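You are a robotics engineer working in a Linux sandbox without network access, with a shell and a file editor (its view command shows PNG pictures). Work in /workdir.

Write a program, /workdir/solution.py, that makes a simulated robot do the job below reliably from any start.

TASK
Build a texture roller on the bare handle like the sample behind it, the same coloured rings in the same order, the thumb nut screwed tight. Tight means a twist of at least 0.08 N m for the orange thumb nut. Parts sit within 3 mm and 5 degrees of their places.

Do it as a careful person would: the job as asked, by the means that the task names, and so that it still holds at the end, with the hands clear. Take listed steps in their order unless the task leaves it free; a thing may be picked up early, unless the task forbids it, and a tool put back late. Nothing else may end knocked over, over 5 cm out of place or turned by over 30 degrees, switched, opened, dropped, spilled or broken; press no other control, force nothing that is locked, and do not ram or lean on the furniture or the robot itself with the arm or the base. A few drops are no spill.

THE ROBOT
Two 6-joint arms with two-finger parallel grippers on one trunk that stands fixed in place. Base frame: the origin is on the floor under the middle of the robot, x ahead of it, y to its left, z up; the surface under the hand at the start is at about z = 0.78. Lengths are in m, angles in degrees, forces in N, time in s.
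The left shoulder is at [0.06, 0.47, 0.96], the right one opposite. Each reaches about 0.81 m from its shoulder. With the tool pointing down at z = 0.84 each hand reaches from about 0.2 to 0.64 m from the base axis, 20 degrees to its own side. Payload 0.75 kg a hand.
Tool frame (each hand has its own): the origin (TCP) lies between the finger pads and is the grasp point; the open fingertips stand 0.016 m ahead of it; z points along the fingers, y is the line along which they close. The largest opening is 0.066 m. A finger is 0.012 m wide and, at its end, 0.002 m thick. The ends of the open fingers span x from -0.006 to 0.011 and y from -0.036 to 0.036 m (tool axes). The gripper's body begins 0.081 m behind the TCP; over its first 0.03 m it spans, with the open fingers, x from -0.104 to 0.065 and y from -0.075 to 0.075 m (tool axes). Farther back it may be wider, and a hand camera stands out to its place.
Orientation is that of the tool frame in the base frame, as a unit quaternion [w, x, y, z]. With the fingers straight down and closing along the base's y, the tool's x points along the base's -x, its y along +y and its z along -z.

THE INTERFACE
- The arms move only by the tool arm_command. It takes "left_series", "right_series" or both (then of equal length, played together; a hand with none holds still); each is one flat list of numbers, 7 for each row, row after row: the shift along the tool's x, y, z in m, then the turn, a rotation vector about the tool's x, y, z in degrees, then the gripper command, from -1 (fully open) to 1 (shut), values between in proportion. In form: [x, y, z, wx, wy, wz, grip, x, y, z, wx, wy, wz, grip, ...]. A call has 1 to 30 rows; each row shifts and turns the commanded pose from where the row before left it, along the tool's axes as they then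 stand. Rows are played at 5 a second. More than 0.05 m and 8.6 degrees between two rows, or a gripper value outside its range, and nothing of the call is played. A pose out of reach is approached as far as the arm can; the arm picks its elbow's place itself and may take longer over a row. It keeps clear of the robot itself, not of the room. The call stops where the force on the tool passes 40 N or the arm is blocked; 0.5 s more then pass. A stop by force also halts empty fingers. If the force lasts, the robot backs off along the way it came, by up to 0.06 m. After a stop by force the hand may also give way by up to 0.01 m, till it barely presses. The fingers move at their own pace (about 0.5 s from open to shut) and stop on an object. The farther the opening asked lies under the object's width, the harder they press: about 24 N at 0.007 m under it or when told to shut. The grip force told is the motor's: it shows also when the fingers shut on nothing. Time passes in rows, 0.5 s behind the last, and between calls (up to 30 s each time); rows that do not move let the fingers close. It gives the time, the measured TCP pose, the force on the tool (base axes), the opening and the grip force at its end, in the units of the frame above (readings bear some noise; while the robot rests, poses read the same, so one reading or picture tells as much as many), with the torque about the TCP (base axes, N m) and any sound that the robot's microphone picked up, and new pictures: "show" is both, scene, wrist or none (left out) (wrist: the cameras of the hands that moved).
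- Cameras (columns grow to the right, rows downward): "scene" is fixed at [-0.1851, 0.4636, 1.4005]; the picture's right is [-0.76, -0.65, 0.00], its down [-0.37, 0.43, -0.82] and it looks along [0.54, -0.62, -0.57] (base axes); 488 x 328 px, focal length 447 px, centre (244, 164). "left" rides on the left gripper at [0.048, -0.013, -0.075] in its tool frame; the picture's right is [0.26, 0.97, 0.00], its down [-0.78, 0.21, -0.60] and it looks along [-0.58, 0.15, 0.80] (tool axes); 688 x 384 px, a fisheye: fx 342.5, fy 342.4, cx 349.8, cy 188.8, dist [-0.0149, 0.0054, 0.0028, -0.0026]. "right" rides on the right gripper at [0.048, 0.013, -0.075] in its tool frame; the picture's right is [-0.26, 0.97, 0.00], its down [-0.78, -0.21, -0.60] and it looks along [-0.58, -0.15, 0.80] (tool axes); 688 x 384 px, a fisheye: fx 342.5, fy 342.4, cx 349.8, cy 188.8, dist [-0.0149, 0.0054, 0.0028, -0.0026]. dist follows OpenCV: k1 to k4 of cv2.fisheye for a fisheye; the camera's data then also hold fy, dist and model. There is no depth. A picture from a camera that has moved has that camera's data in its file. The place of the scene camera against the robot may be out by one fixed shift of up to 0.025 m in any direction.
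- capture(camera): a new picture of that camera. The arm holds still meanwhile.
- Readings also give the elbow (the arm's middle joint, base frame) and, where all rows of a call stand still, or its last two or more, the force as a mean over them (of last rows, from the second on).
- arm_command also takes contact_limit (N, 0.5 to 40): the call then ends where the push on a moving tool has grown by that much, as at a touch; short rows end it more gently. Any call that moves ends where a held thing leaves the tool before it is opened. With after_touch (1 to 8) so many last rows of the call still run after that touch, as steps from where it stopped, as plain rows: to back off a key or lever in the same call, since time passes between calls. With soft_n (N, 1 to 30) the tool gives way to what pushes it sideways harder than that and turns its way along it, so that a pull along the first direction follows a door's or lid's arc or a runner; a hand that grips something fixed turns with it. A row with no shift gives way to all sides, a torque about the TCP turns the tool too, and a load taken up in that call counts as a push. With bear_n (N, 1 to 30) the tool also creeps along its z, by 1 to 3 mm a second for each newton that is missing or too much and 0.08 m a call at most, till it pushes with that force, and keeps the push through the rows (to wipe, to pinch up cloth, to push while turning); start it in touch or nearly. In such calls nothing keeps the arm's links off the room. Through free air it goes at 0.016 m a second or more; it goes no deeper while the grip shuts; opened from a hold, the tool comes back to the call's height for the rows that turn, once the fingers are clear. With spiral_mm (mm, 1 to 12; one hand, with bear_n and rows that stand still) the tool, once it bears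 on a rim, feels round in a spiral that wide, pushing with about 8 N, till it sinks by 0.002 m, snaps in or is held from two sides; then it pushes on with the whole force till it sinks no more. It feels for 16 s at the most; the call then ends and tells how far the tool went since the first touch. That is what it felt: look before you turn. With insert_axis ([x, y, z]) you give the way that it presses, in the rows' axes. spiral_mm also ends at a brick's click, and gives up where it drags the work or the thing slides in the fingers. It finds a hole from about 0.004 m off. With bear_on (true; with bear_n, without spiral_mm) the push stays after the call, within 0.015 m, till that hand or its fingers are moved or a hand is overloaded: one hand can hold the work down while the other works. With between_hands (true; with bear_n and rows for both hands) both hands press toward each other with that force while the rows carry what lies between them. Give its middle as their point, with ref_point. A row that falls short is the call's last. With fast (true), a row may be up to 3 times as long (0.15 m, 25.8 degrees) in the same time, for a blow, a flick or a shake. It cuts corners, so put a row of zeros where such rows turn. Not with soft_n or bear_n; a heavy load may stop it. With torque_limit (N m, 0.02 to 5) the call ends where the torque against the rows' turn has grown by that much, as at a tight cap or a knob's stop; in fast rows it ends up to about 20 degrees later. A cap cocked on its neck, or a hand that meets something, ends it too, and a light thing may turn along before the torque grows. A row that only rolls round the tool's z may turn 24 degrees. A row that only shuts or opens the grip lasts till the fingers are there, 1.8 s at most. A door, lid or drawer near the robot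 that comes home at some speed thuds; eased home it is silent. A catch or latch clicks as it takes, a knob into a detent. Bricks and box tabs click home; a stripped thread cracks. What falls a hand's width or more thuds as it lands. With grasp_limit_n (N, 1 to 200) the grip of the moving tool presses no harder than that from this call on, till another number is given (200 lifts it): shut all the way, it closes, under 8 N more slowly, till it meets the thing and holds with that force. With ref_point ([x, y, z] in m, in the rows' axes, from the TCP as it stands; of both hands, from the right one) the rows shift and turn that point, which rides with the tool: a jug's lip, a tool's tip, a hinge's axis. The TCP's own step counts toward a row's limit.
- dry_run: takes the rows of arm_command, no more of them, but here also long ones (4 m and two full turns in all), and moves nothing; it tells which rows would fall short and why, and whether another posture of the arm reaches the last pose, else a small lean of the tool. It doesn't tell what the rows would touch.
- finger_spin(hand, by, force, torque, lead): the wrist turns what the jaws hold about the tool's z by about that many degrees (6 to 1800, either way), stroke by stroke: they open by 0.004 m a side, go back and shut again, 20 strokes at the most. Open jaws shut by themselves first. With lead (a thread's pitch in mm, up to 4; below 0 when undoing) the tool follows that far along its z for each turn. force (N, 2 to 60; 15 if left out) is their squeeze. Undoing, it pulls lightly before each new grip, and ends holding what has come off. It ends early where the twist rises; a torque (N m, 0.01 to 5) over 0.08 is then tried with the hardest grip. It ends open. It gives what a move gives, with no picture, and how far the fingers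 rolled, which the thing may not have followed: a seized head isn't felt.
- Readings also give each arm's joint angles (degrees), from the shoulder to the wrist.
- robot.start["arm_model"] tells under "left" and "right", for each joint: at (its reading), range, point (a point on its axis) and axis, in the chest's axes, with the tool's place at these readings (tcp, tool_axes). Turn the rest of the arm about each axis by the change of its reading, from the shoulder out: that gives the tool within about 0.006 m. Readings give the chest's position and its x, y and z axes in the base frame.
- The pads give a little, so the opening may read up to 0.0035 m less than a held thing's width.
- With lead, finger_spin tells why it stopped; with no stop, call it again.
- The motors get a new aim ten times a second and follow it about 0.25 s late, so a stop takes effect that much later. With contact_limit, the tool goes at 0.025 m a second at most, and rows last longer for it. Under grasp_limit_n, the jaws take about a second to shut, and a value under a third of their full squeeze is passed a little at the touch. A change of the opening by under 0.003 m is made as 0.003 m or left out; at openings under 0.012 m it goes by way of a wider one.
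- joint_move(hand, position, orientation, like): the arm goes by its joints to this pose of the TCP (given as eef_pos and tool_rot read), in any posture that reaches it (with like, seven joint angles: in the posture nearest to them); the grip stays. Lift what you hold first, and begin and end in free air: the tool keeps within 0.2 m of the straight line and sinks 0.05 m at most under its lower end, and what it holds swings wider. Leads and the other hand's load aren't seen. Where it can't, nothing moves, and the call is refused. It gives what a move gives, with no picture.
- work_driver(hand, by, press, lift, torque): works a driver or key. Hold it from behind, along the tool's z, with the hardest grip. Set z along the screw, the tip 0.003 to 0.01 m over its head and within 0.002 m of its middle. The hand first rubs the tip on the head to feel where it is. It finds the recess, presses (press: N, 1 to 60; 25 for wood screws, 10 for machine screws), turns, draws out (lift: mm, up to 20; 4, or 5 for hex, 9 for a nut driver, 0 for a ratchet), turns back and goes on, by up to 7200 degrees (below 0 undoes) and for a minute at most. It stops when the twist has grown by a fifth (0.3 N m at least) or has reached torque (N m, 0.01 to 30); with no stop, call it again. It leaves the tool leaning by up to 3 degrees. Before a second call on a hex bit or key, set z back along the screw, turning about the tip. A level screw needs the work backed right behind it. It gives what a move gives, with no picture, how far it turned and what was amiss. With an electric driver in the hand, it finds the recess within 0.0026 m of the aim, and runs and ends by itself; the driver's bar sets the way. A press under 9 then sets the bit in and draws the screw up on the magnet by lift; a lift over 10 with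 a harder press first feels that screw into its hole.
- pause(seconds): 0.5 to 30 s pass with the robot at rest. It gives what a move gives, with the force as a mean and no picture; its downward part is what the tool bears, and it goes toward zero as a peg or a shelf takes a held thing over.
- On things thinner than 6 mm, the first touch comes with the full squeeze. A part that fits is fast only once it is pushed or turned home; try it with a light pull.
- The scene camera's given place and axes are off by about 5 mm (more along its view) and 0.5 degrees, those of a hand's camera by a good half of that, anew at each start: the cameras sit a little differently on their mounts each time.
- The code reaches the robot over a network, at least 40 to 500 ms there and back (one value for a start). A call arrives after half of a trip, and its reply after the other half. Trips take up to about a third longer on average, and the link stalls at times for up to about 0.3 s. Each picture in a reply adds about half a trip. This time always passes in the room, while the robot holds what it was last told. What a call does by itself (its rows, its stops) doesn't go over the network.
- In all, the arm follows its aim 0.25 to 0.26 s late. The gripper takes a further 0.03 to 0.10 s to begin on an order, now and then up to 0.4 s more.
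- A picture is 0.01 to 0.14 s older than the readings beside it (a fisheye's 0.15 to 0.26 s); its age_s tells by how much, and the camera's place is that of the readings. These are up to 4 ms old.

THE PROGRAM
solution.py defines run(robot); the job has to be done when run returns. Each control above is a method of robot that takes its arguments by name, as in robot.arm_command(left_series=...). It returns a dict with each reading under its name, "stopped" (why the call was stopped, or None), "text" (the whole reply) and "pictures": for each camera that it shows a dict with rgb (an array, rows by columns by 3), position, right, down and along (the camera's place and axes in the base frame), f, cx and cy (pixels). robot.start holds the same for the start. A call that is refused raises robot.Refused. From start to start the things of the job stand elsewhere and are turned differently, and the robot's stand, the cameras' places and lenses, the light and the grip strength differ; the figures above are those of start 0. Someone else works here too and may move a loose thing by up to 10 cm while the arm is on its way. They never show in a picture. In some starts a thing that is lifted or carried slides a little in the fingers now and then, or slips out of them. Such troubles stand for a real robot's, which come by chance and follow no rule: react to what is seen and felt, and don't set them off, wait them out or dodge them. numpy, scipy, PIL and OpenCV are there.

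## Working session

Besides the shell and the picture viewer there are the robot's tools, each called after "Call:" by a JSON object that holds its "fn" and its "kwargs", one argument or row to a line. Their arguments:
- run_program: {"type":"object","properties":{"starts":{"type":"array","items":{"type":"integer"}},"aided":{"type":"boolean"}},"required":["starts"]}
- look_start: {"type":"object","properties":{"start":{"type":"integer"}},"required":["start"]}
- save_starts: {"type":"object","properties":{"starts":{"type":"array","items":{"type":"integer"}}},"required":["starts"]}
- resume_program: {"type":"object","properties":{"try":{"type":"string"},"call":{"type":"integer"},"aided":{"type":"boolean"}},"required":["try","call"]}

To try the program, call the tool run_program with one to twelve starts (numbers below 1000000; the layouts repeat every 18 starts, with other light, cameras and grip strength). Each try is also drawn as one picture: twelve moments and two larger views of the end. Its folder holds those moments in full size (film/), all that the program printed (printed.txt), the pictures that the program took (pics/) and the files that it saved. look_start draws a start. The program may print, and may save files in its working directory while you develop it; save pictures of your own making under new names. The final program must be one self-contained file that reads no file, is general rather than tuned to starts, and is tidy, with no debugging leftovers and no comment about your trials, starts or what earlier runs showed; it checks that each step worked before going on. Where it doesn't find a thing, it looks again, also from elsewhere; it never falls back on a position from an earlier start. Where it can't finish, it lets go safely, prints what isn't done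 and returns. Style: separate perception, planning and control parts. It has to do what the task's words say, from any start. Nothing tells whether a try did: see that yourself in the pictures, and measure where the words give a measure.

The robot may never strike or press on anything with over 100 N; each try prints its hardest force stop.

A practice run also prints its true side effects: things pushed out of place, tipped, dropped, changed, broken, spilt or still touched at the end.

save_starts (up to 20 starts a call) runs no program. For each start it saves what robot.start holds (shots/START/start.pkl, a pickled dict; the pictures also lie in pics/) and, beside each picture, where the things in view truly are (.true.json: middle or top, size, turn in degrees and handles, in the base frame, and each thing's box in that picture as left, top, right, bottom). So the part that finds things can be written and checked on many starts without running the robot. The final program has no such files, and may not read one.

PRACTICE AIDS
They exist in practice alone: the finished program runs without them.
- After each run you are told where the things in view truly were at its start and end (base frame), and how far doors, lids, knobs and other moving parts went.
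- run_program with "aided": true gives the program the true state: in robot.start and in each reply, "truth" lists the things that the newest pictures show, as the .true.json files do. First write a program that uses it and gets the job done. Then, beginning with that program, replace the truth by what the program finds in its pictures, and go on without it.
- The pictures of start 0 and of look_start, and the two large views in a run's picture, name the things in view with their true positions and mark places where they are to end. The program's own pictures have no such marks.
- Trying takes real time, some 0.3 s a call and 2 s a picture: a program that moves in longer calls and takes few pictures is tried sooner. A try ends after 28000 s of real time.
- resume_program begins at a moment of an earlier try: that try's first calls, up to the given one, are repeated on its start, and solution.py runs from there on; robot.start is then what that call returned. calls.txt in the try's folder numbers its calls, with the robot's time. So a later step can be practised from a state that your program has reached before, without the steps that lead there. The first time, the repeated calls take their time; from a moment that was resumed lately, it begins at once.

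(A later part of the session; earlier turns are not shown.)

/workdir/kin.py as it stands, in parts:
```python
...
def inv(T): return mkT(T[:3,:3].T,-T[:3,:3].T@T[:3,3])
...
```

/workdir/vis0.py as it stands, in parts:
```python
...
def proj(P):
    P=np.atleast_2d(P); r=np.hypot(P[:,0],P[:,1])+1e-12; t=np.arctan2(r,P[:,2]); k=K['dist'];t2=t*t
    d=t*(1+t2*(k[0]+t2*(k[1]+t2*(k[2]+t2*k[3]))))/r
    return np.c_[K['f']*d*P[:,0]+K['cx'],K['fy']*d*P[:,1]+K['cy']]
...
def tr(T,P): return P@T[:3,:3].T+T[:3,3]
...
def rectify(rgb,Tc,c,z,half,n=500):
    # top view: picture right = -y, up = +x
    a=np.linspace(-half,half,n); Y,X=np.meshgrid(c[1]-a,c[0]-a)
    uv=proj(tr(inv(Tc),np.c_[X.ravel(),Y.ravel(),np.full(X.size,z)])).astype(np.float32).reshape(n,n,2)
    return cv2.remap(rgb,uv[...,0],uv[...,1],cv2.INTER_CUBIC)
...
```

View /workdir/v/a.png

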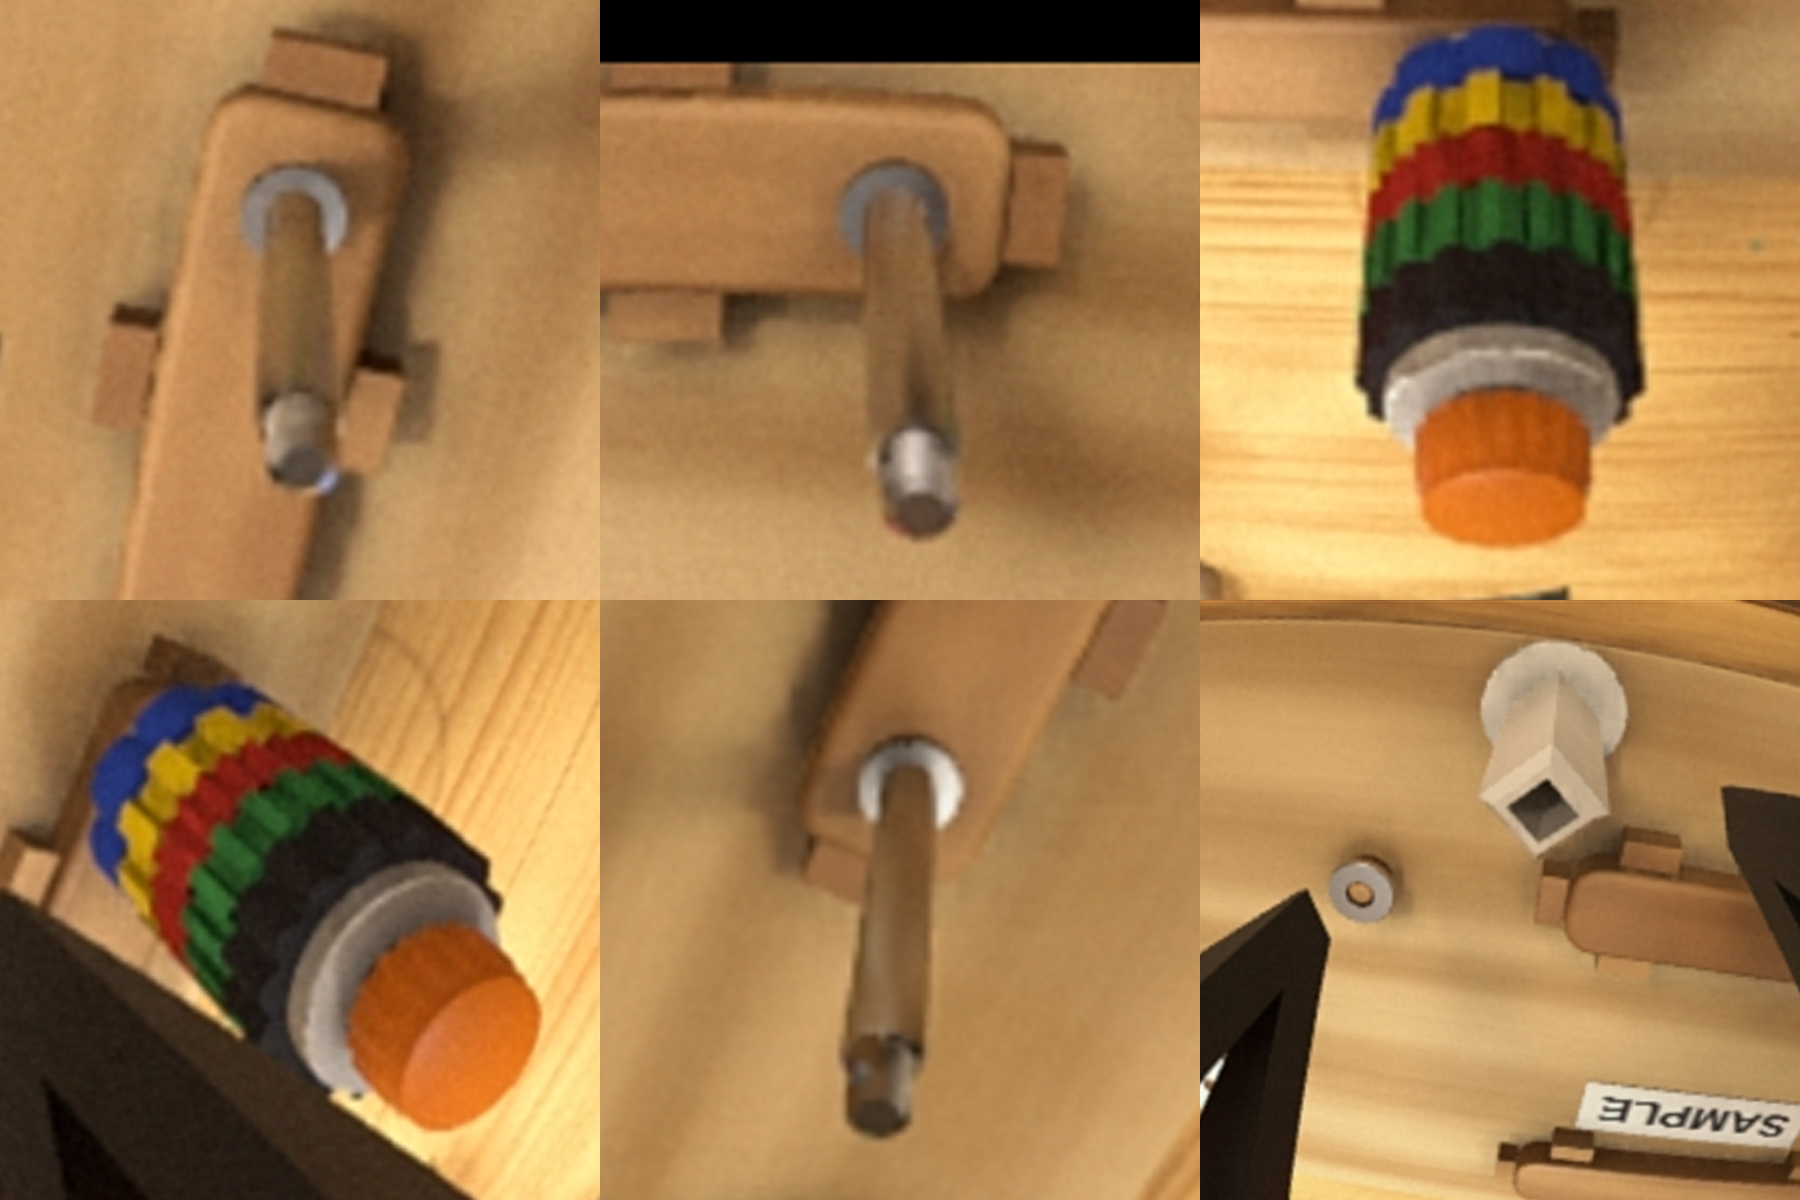

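```bash
cd /workdir && python3 - <<'E'
import cv2,numpy as np
ims=[]
for i in (1,3,5,94,96,98):
    im=cv2.imread('v/L%03d.png'%i).astype(np.float32)/255
    ims.append(cv2.resize((im**0.55*255).astype(np.uint8),None,fx=1.35,fy=1.35,interpolation=cv2.INTER_CUBIC))
cv2.imwrite('v/a.png',np.vstack([np.hstack([ims[i],ims[i+3]]) for i in range(3)]))
E
```

```text
(no output)
```

View /workdir/v/a.png

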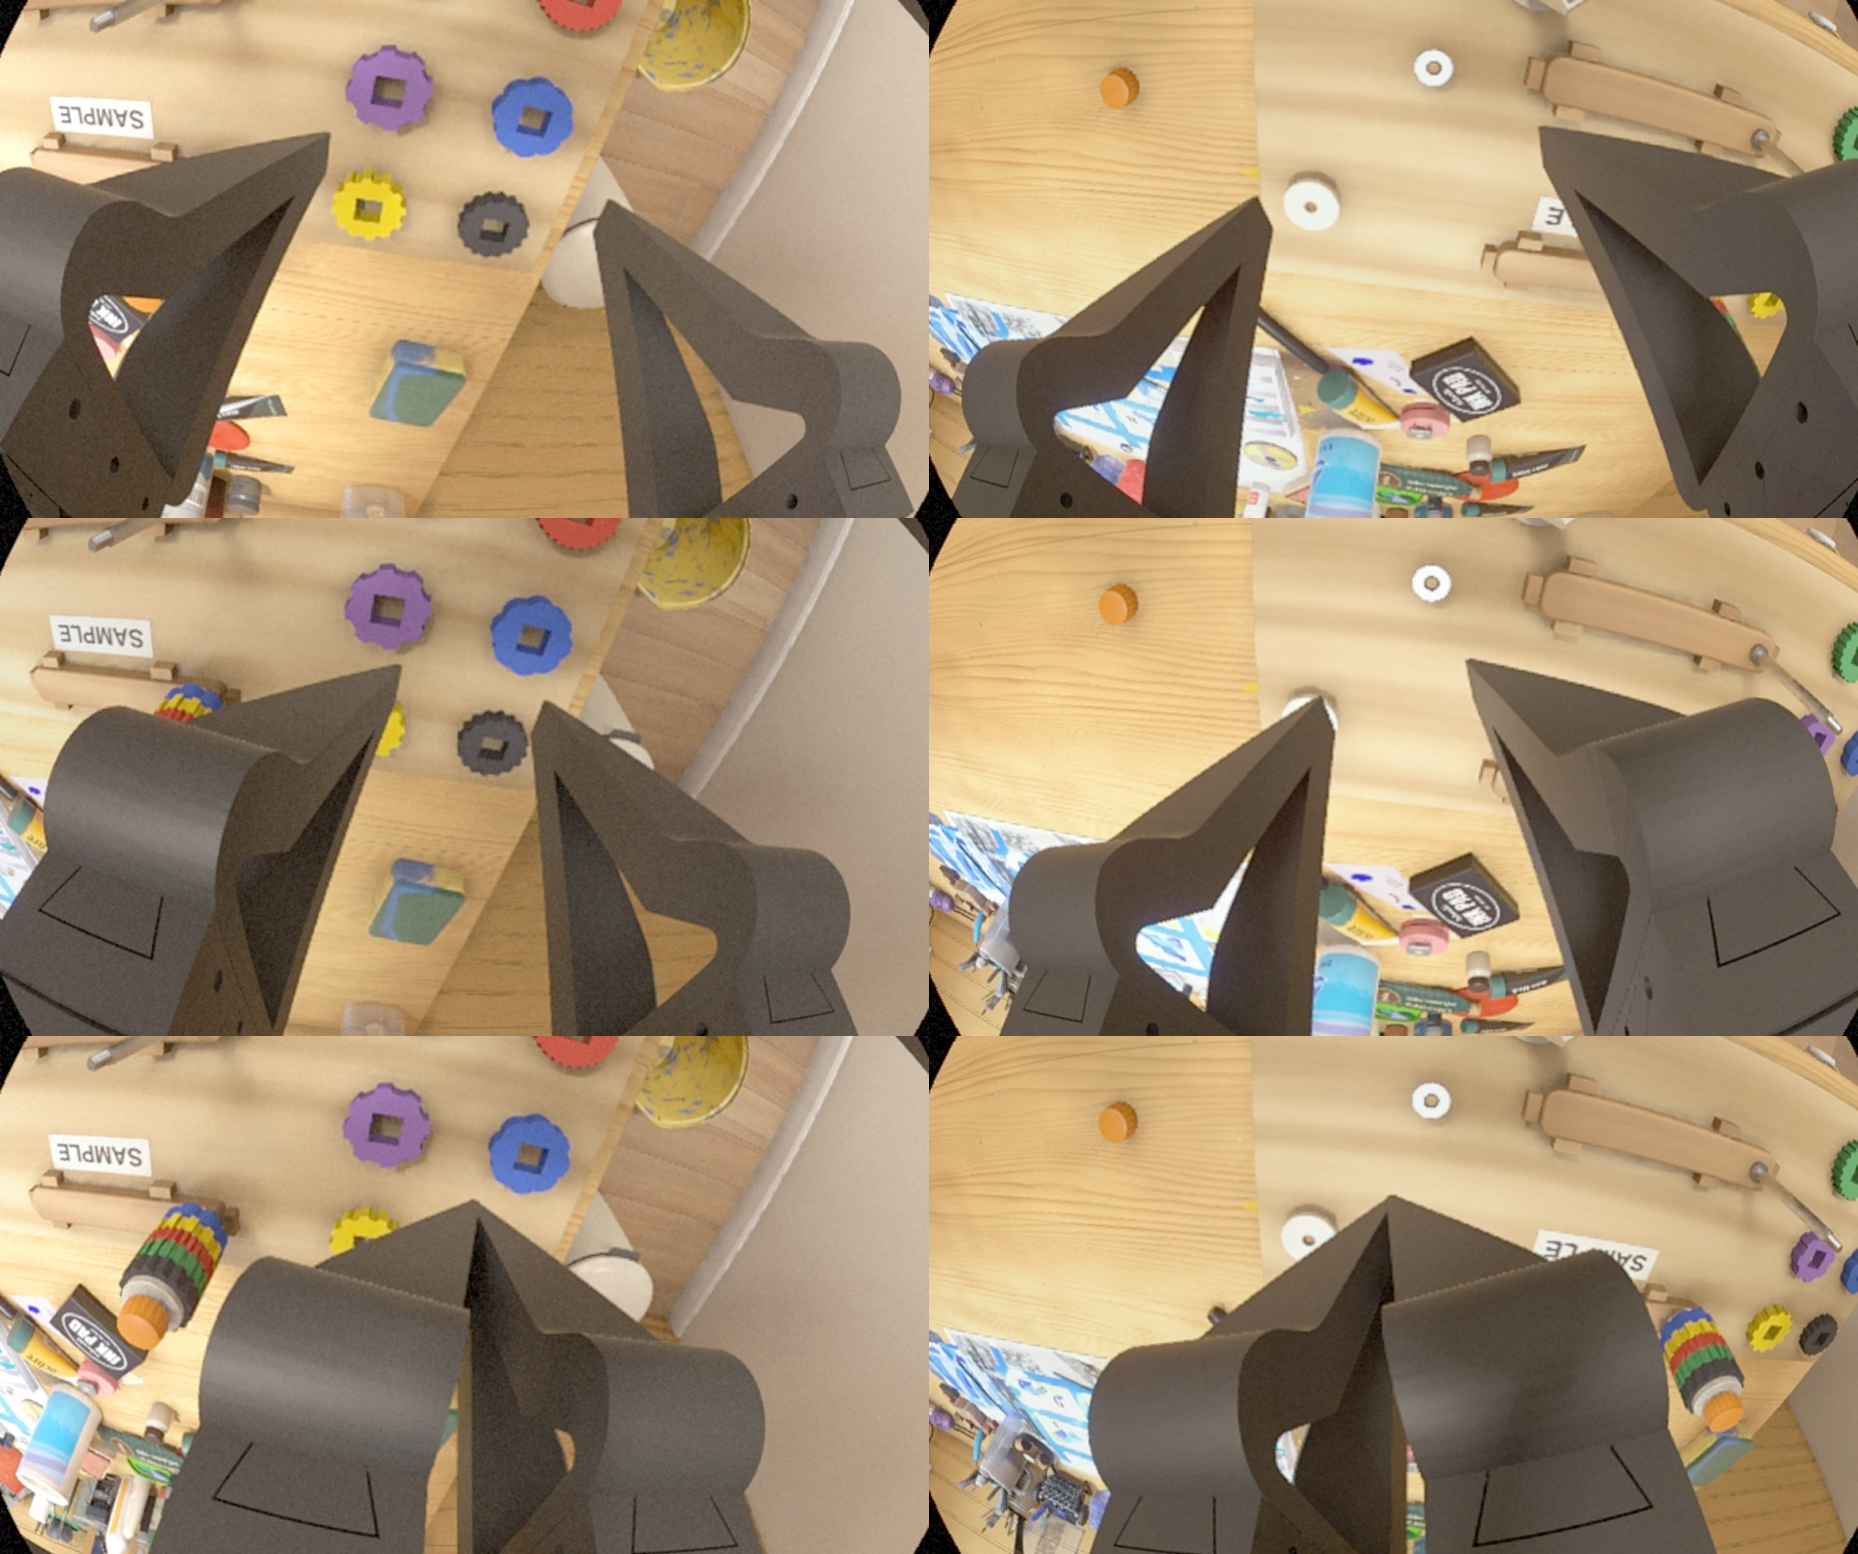

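```bash
cd /workdir && cat > an9.py <<'E'
from vis0 import *
import pickle
L=pickle.load(open('runs/003_start0/log.pkl','rb'));log=L['log']
poses,FM=pickle.load(open('poses1.pkl','rb'))
B=np.array([0.368,-0.025,0.789])
RP=dict(green=(-.078,.148),red=(-.078,.228),purple=(0,.148),blue=(0,.228),yellow=(.078,.148),black=(.078,.228))
ims=[]
for i,c in((7,'green'),(8,'red'),(9,'blue'),(10,'black'),(11,'yellow'),(12,'purple')):
    p=B+[*RP[c],.012]
    th=np.radians(np.linspace(-90,90,1801)); r=np.linspace(.025,.018,141)
    P=np.stack([p[0]+r[:,None]*np.cos(th),p[1]+r[:,None]*np.sin(th),np.full((141,1801),p[2])],-1).reshape(-1,3)
    uv=proj(tr(inv(poses[i]),P)).astype(np.float32).reshape(141,1801,2)
    im=cv2.remap(log[i]['pic']['rgb'],uv[...,0],uv[...,1],cv2.INTER_CUBIC)
    im=((im/255.)**.6*255).astype(np.uint8)
    for k in range(0,141,20): im[k,::6]=255
    for k in range(0,1801,100): im[::4,k]=255
    ims.append(im[...,::-1]); ims.append(np.zeros((6,1801,3),np.uint8))
cv2.imwrite('v/a.png',np.vstack(ims))
E
python3 an9.py
```

```text
(no output)
```

View /workdir/v/a.png

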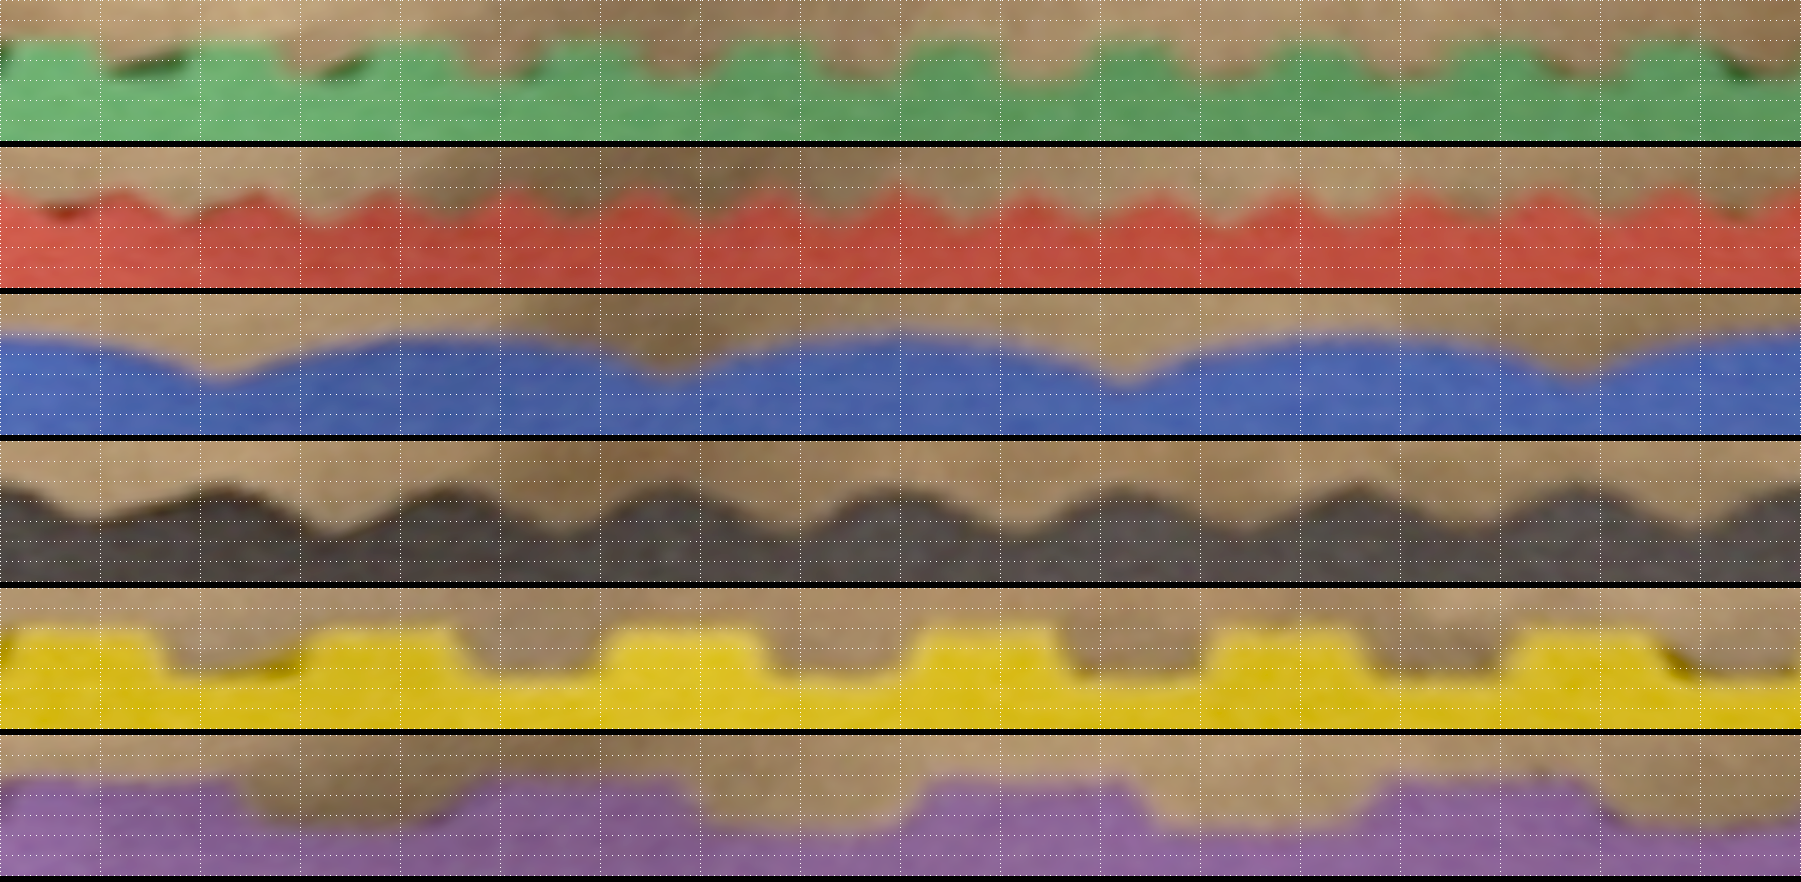

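```bash
mkdir -p /workdir/src && cd /workdir && cat > src/1_geometry.py <<'E'
import cv2
import numpy as np
from scipy.spatial.transform import Rotation

MM = 1e-3
DEG = np.pi / 180
HANDS = ('left', 'right')
UP = np.array([0.0, 0.0, 1.0])


# ----------------------------------------------------------------------------
# Geometry
# ----------------------------------------------------------------------------

def skew(v):
    return np.array([[0, -v[2], v[1]], [v[2], 0, -v[0]], [-v[1], v[0], 0]])


def rotation(vector):
    return cv2.Rodrigues(np.array(vector, float))[0]


def rotation_vector(R):
    return Rotation.from_matrix(R).as_rotvec()


def pose(position=(0, 0, 0), R=None):
    T = np.eye(4)
    T[:3, 3] = position
    if R is not None:
        T[:3, :3] = R
    return T


def upright(x, y, z, yaw=0.0):
    return pose((x, y, z), rotation(UP * yaw))


def step_pose(d):
    return pose(d[:3], rotation(d[3:]))


def inverse(T):
    return pose(-T[:3, :3].T @ T[:3, 3], T[:3, :3].T)


def transform(T, points):
    return np.asarray(points) @ T[:3, :3].T + T[:3, 3]


def difference(T, start):
    """Shift and turn that lead from `start` to `T`, in the axes they are given in."""
    return np.r_[T[:3, 3] - start[:3, 3], rotation_vector(T[:3, :3] @ start[:3, :3].T)]


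def displaced(T, d):
    return pose(T[:3, 3] + d[:3], rotation(d[3:]) @ T[:3, :3])


def unit(v):
    return v / (np.linalg.norm(v, axis=-1, keepdims=True) + 1e-12)


def nearest_rotation(M):
    u, _, v = np.linalg.svd(M)
    return u @ v


def heading(T):
    return np.arctan2(T[1, 0], T[0, 0])


def lean(T):
    return np.arccos(np.clip(T[2, 2], -1, 1))


def wrap(angle, period=2 * np.pi):
    return (angle + period / 2) % period - period / 2


class Chain:
    """Kinematics of one arm, in the terms of its readings."""

    JOINTS = [0, 1, 3, 4, 5, 6]

    def __init__(self, start, hand):
        model = start['arm_model'][hand]
        chest = np.array(start['chest position'])
        self.hand = hand
        self.home = np.radians(model['at'])[self.JOINTS]
        self.limits = np.radians(model['range'])[self.JOINTS]
        self.points = np.array(model['point'])[self.JOINTS] + chest
        self.axes = unit(np.array(model['axis'])[self.JOINTS])
        self.tool = pose(np.array(model['tcp']) + chest, nearest_rotation(np.array(model['tool_axes']).T))

    def forward(self, q):
        """Tool pose, and each joint's twist (velocity at the origin, then turn) as a column."""
        T = np.eye(4)
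        axes, points = np.zeros((6, 3)), np.zeros((6, 3))
        for k, (axis, point, turn) in enumerate(zip(self.axes, self.points, q - self.home)):
            axes[k], points[k] = T[:3, :3] @ axis, transform(T, point)
            R = rotation(axis * turn)
            T = T @ pose(point - R @ point, R)
        return T @ self.tool, np.vstack([np.cross(points, axes).T, axes.T])

    def jacobian(self, q):
        T, twists = self.forward(q)
        return T, np.vstack([twists[:3] - skew(T[:3, 3]) @ twists[3:], twists[3:]])

    def solve(self, T, q):
        """Joint angles near `q` that give the tool pose `T`, or None."""
        for _ in range(40):
            reached, J = self.jacobian(q)
            error = difference(T, reached)
            if np.abs(error).max() < 1e-6:
                return q
            step = np.linalg.solve(J.T @ J + 1e-6 * np.eye(6), J.T @ error)
            q = q + step / max(1.0, np.abs(step).max() / 0.4)
        return None

    def read_pose(self, reading):
        w, x, y, z = reading[self.hand + '_tool_rot']
        return pose(reading[self.hand + '_eef_pos'], Rotation.from_quat([x, y, z, w]).as_matrix())

    def read_joints(self, reading):
        """The joint readings, with their rounding refined by the tool pose read beside them."""
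        q = np.radians(reading[self.hand + '_joint angles'])[self.JOINTS]
        T, J = self.jacobian(q)
        weight = 1 / np.array([1e-4] * 3 + [1.2e-3] * 3)
        A = np.vstack([J * weight[:, None], np.eye(6) / 6e-4])
        b = np.r_[difference(self.read_pose(reading), T) * weight, np.zeros(6)]
        return q + np.linalg.lstsq(A, b, rcond=None)[0]
E
python3 - <<'E'
import pickle,numpy as np
st=pickle.load(open('/workdir/shots/0/start.pkl','rb'))
print(st['arm_model']['left']); print(st['arm_model']['right']['range'])
print({k:v for k,v in st['pictures']['left'].items() if k!='rgb'})
for i in range(18):
    st=pickle.load(open('/workdir/shots/%d/start.pkl'%i,'rb'))
    print(i,st['left_eef_pos'],st['left_tool_rot'],st['right_eef_pos'],st['chest position'],st['left_joint angles'],st['right_joint angles'])
E
```

```text
{'at': [62.98, 32.45, 0.0, 44.89, 0.05, 103.7, 62.67], 'range': [[-175.0, 175.0], [-104.0, 70.0], [0.0, 0.0], [2.0, 178.0], [-175.0, 175.0], [-105.0, 126.0], [-175.0, 175.0]], 'point': [[0.06, 0.47, -0.0481], [0.06, 0.47, 0.0], [0.06, 0.47, 0.0], [0.1559, 0.2818, 0.2212], [0.2446, 0.108, 0.2651], [0.2889, 0.0211, 0.287], [0.288, 0.0227, 0.1823]], 'axis': [[0.0, 0.0, -1.0], [0.8909, 0.4543, 0.0], [0.0, 0.0, 0.0], [0.8909, 0.4543, 0.0], [-0.4432, 0.8692, -0.2193], [0.891, 0.4541, -0.0009], [0.009, -0.0157, 0.9998]], 'slides': [False, False, False, False, False, False, False], 'tcp': [0.2872, 0.0242, 0.0873], 'tool_axes': [[-1.0, 0.0048, 0.0083], [0.0049, 0.9999, 0.0156], [-0.0082, 0.0157, -0.9998]]}
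[[-175.0, 175.0], [-104.0, 70.0], [0.0, 0.0], [2.0, 178.0], [-175.0, 175.0], [-105.0, 126.0], [-175.0, 175.0]]
{'position': array([0.2395, 0.0099, 1.1221]), 'right': array([-0.2506,  0.9679,  0.0175]), 'down': array([0.7816, 0.1916, 0.5936]), 'along': array([ 0.5712,  0.1624, -0.8045]), 'f': 342.5, 'cx': 349.8, 'cy': 188.8, 'fy': 342.4, 'dist': array([-0.0149,  0.0054,  0.0028, -0.0026]), 'model': 'fisheye', 'age_s': 0.24}
0 [0.2871, 0.0242, 1.0473] [-0.004, 0.003, 1.0, 0.008] [0.3147, -0.2749, 1.114] [-0.0, -0.0, 0.9601] [63.0, 32.4, 0.0, 44.9, 0.1, 103.7, 62.7] [37.4, -6.0, 0.0, 86.6, 0.1, 100.2, 37.3]
1 [0.3337, 0.1147, 1.0025] [-0.004, 0.003, 1.0, 0.006] [0.4151, -0.2254, 1.0026] [0.0, -0.0, 0.96] [52.4, 18.6, 0.0, 75.7, 0.0, 86.5, 52.1] [34.6, 15.2, 0.0, 80.8, 0.0, 84.9, 34.3]
2 [0.2727, 0.0968, 1.0672] [-0.003, 0.002, 1.0, 0.008] [0.3109, -0.1663, 1.0973] [-0.0001, -0.0, 0.9598] [60.4, 14.9, 0.0, 69.0, 0.0, 97.1, 60.1] [50.3, 8.0, 0.0, 72.8, 0.2, 100.1, 50.1]
3 [0.3517, 0.0203, 1.0007] [-0.004, 0.003, 1.0, 0.008] [0.3685, -0.3355, 1.1005] [-0.0, 0.0001, 0.9602] [57.0, 42.0, 0.0, 36.9, 0.0, 102.1, 56.7] [23.6, -3.4, 0.0, 86.3, 0.0, 97.9, 23.4]
4 [0.3334, 0.1157, 1.0024] [-0.004, 0.002, 1.0, 0.007] [0.3283, -0.1288, 1.0031] [0.0001, -0.0001, 0.9599] [52.4, 18.6, 0.0, 75.9, -0.1, 86.5, 52.1] [51.8, 15.7, 0.0, 80.1, 0.0, 85.1, 51.5]
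5 [0.3603, 0.6717, 0.9928] [-0.013, -0.001, 1.0, -0.007] [0.3134, -0.1635, 1.093] [0.0001, 0.0001, 0.96] [-33.8, 2.9, 0.0, 99.5, -0.2, 79.3, -33.7] [50.4, 8.6, 0.0, 72.9, 0.0, 99.3, 50.1]
6 [0.3488, 0.0469, 1.0014] [-0.005, 0.003, 1.0, 0.007] [0.389, -0.3742, 1.0603] [0.0002, -0.0002, 0.9599] [55.7, 33.9, 0.0, 51.2, 0.0, 95.9, 55.3] [16.2, -2.7, 0.0, 93.2, 0.0, 90.3, 16.0]
7 [0.3376, 0.1031, 1.0025] [-0.004, 0.002, 1.0, 0.006] [0.3565, -0.2175, 1.0552] [-0.0001, -0.0, 0.96] [52.9, 21.1, 0.0, 72.1, 0.0, 87.7, 52.6] [40.4, 6.4, 0.0, 83.0, 0.0, 91.5, 40.2]
8 [0.2648, 0.1165, 1.0707] [-0.003, 0.002, 1.0, 0.007] [0.2805, -0.0649, 1.0427] [-0.0001, 0.0001, 0.96] [59.9, 10.4, 0.0, 74.6, 0.0, 95.9, 59.7] [61.4, 21.6, 0.0, 63.5, 0.0, 95.9, 61.1]
9 [0.285, 0.0437, 1.0566] [-0.003, 0.003, 1.0, 0.007] [0.368, -0.1956, 1.0031] [-0.0002, -0.0, 0.9601] [62.2, 27.4, 0.0, 51.6, 0.0, 102.0, 61.9] [41.7, 11.5, 0.0, 86.0, 0.0, 83.4, 41.4]
10 [0.3438, 0.0766, 1.0261] [-0.004, 0.003, 1.0, 0.007] [0.328, -0.259, 1.076] [-0.0002, -0.0, 0.9602] [54.2, 27.1, 0.0, 58.0, 0.0, 95.9, 53.9] [38.2, -2.9, 0.0, 90.4, 0.0, 93.3, 38.1]
11 [0.328, 0.131, 1.0531] [-0.004, 0.001, 1.0, 0.007] [0.3271, -0.1313, 1.0025] [-0.0, 0.0001, 0.96] [51.7, 15.1, 0.0, 71.3, 0.0, 94.5, 51.5] [51.7, 15.2, 0.0, 80.8, 0.1, 84.8, 51.4]
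12 [0.282, 0.0635, 1.0512] [-0.004, 0.002, 1.0, 0.008] [0.3189, -0.151, 1.0349] [0.0001, -0.0001, 0.9599] [61.4, 22.3, 0.0, 60.8, 0.0, 97.9, 61.1] [50.9, 10.7, 0.0, 81.0, 0.0, 89.2, 50.7]
13 [0.33, 0.1256, 1.0024] [-0.004, 0.002, 1.0, 0.006] [0.2625, -0.1191, 1.0768] [0.0001, 0.0001, 0.96] [51.9, 16.5, 0.0, 79.0, 0.0, 85.4, 51.6] [59.9, 9.8, 0.0, 74.2, 0.2, 96.9, 59.7]
14 [0.33, 0.1255, 1.0495] [-0.005, 0.002, 1.0, 0.005] [0.3259, -0.1355, 1.0377] [-0.0001, -0.0001, 0.96] [51.8, 16.2, 0.0, 70.4, 0.1, 94.2, 51.7] [51.5, 14.0, 0.0, 75.8, 0.0, 91.0, 51.3]
15 [0.3228, 0.143, 1.0023] [-0.004, 0.002, 1.0, 0.007] [0.3274, -0.1318, 1.0576] [-0.0001, -0.0, 0.9601] [51.2, 12.9, 0.0, 84.2, 0.0, 83.9, 50.9] [51.7, 15.1, 0.0, 70.5, 0.1, 95.4, 51.3]
16 [0.3338, 0.1158, 1.0371] [-0.004, 0.001, 1.0, 0.005] [0.2669, -0.1105, 1.0855] [-0.0001, -0.0001, 0.9598] [52.3, 18.2, 0.0, 69.8, -0.1, 92.7, 52.2] [60.1, 12.0, 0.0, 69.6, -0.1, 99.2, 59.9]
17 [0.334, 0.1125, 1.0523] [-0.005, 0.003, 1.0, 0.005] [0.4227, -0.3093, 1.0626] [-0.0, -0.0001, 0.9601] [52.4, 19.1, 0.0, 65.5, 0.2, 96.3, 52.1] [23.8, 7.8, 0.0, 79.6, 0.1, 93.3, 23.7]
```

```bash
cd /workdir && cat > an10.py <<'E'
from vis0 import *
import pickle
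L=pickle.load(open('runs/003_start0/log.pkl','rb'));log=L['log']
poses,FM=pickle.load(open('poses1.pkl','rb'))
B=np.array([0.368,-0.025,0.789])
ims=[]
for i,z in ((26,.789),(26,.799),(22,.799),(21,.799)):
    T=poses[i]
    im=np.rot90(rectify(log[i]['pic']['rgb'],T,B+[0.02,-0.025,0],z,.11,881)).copy()
    # after rot90: left=+x ; up = -y
    im=rectify(log[i]['pic']['rgb'],T,B+[0.02,-0.025,0],z,.11,881).copy()
    for k in range(0,881,40):
        im[k,::5]=(0,0,255); im[::5,k]=(0,0,255)
        cv2.putText(im,str(int(130-k/4)),(2,k+4),0,.4,(0,0,0),1); cv2.putText(im,str(int(85-k/4)),(k-8,12),0,.4,(0,0,0),1)
    ims.append(im[...,::-1])
cv2.imwrite('v/a.png',np.vstack([np.hstack(ims[i:i+2]) for i in range(0,len(ims),2)]))
E
python3 an10.py
```

```text
(no output)
```

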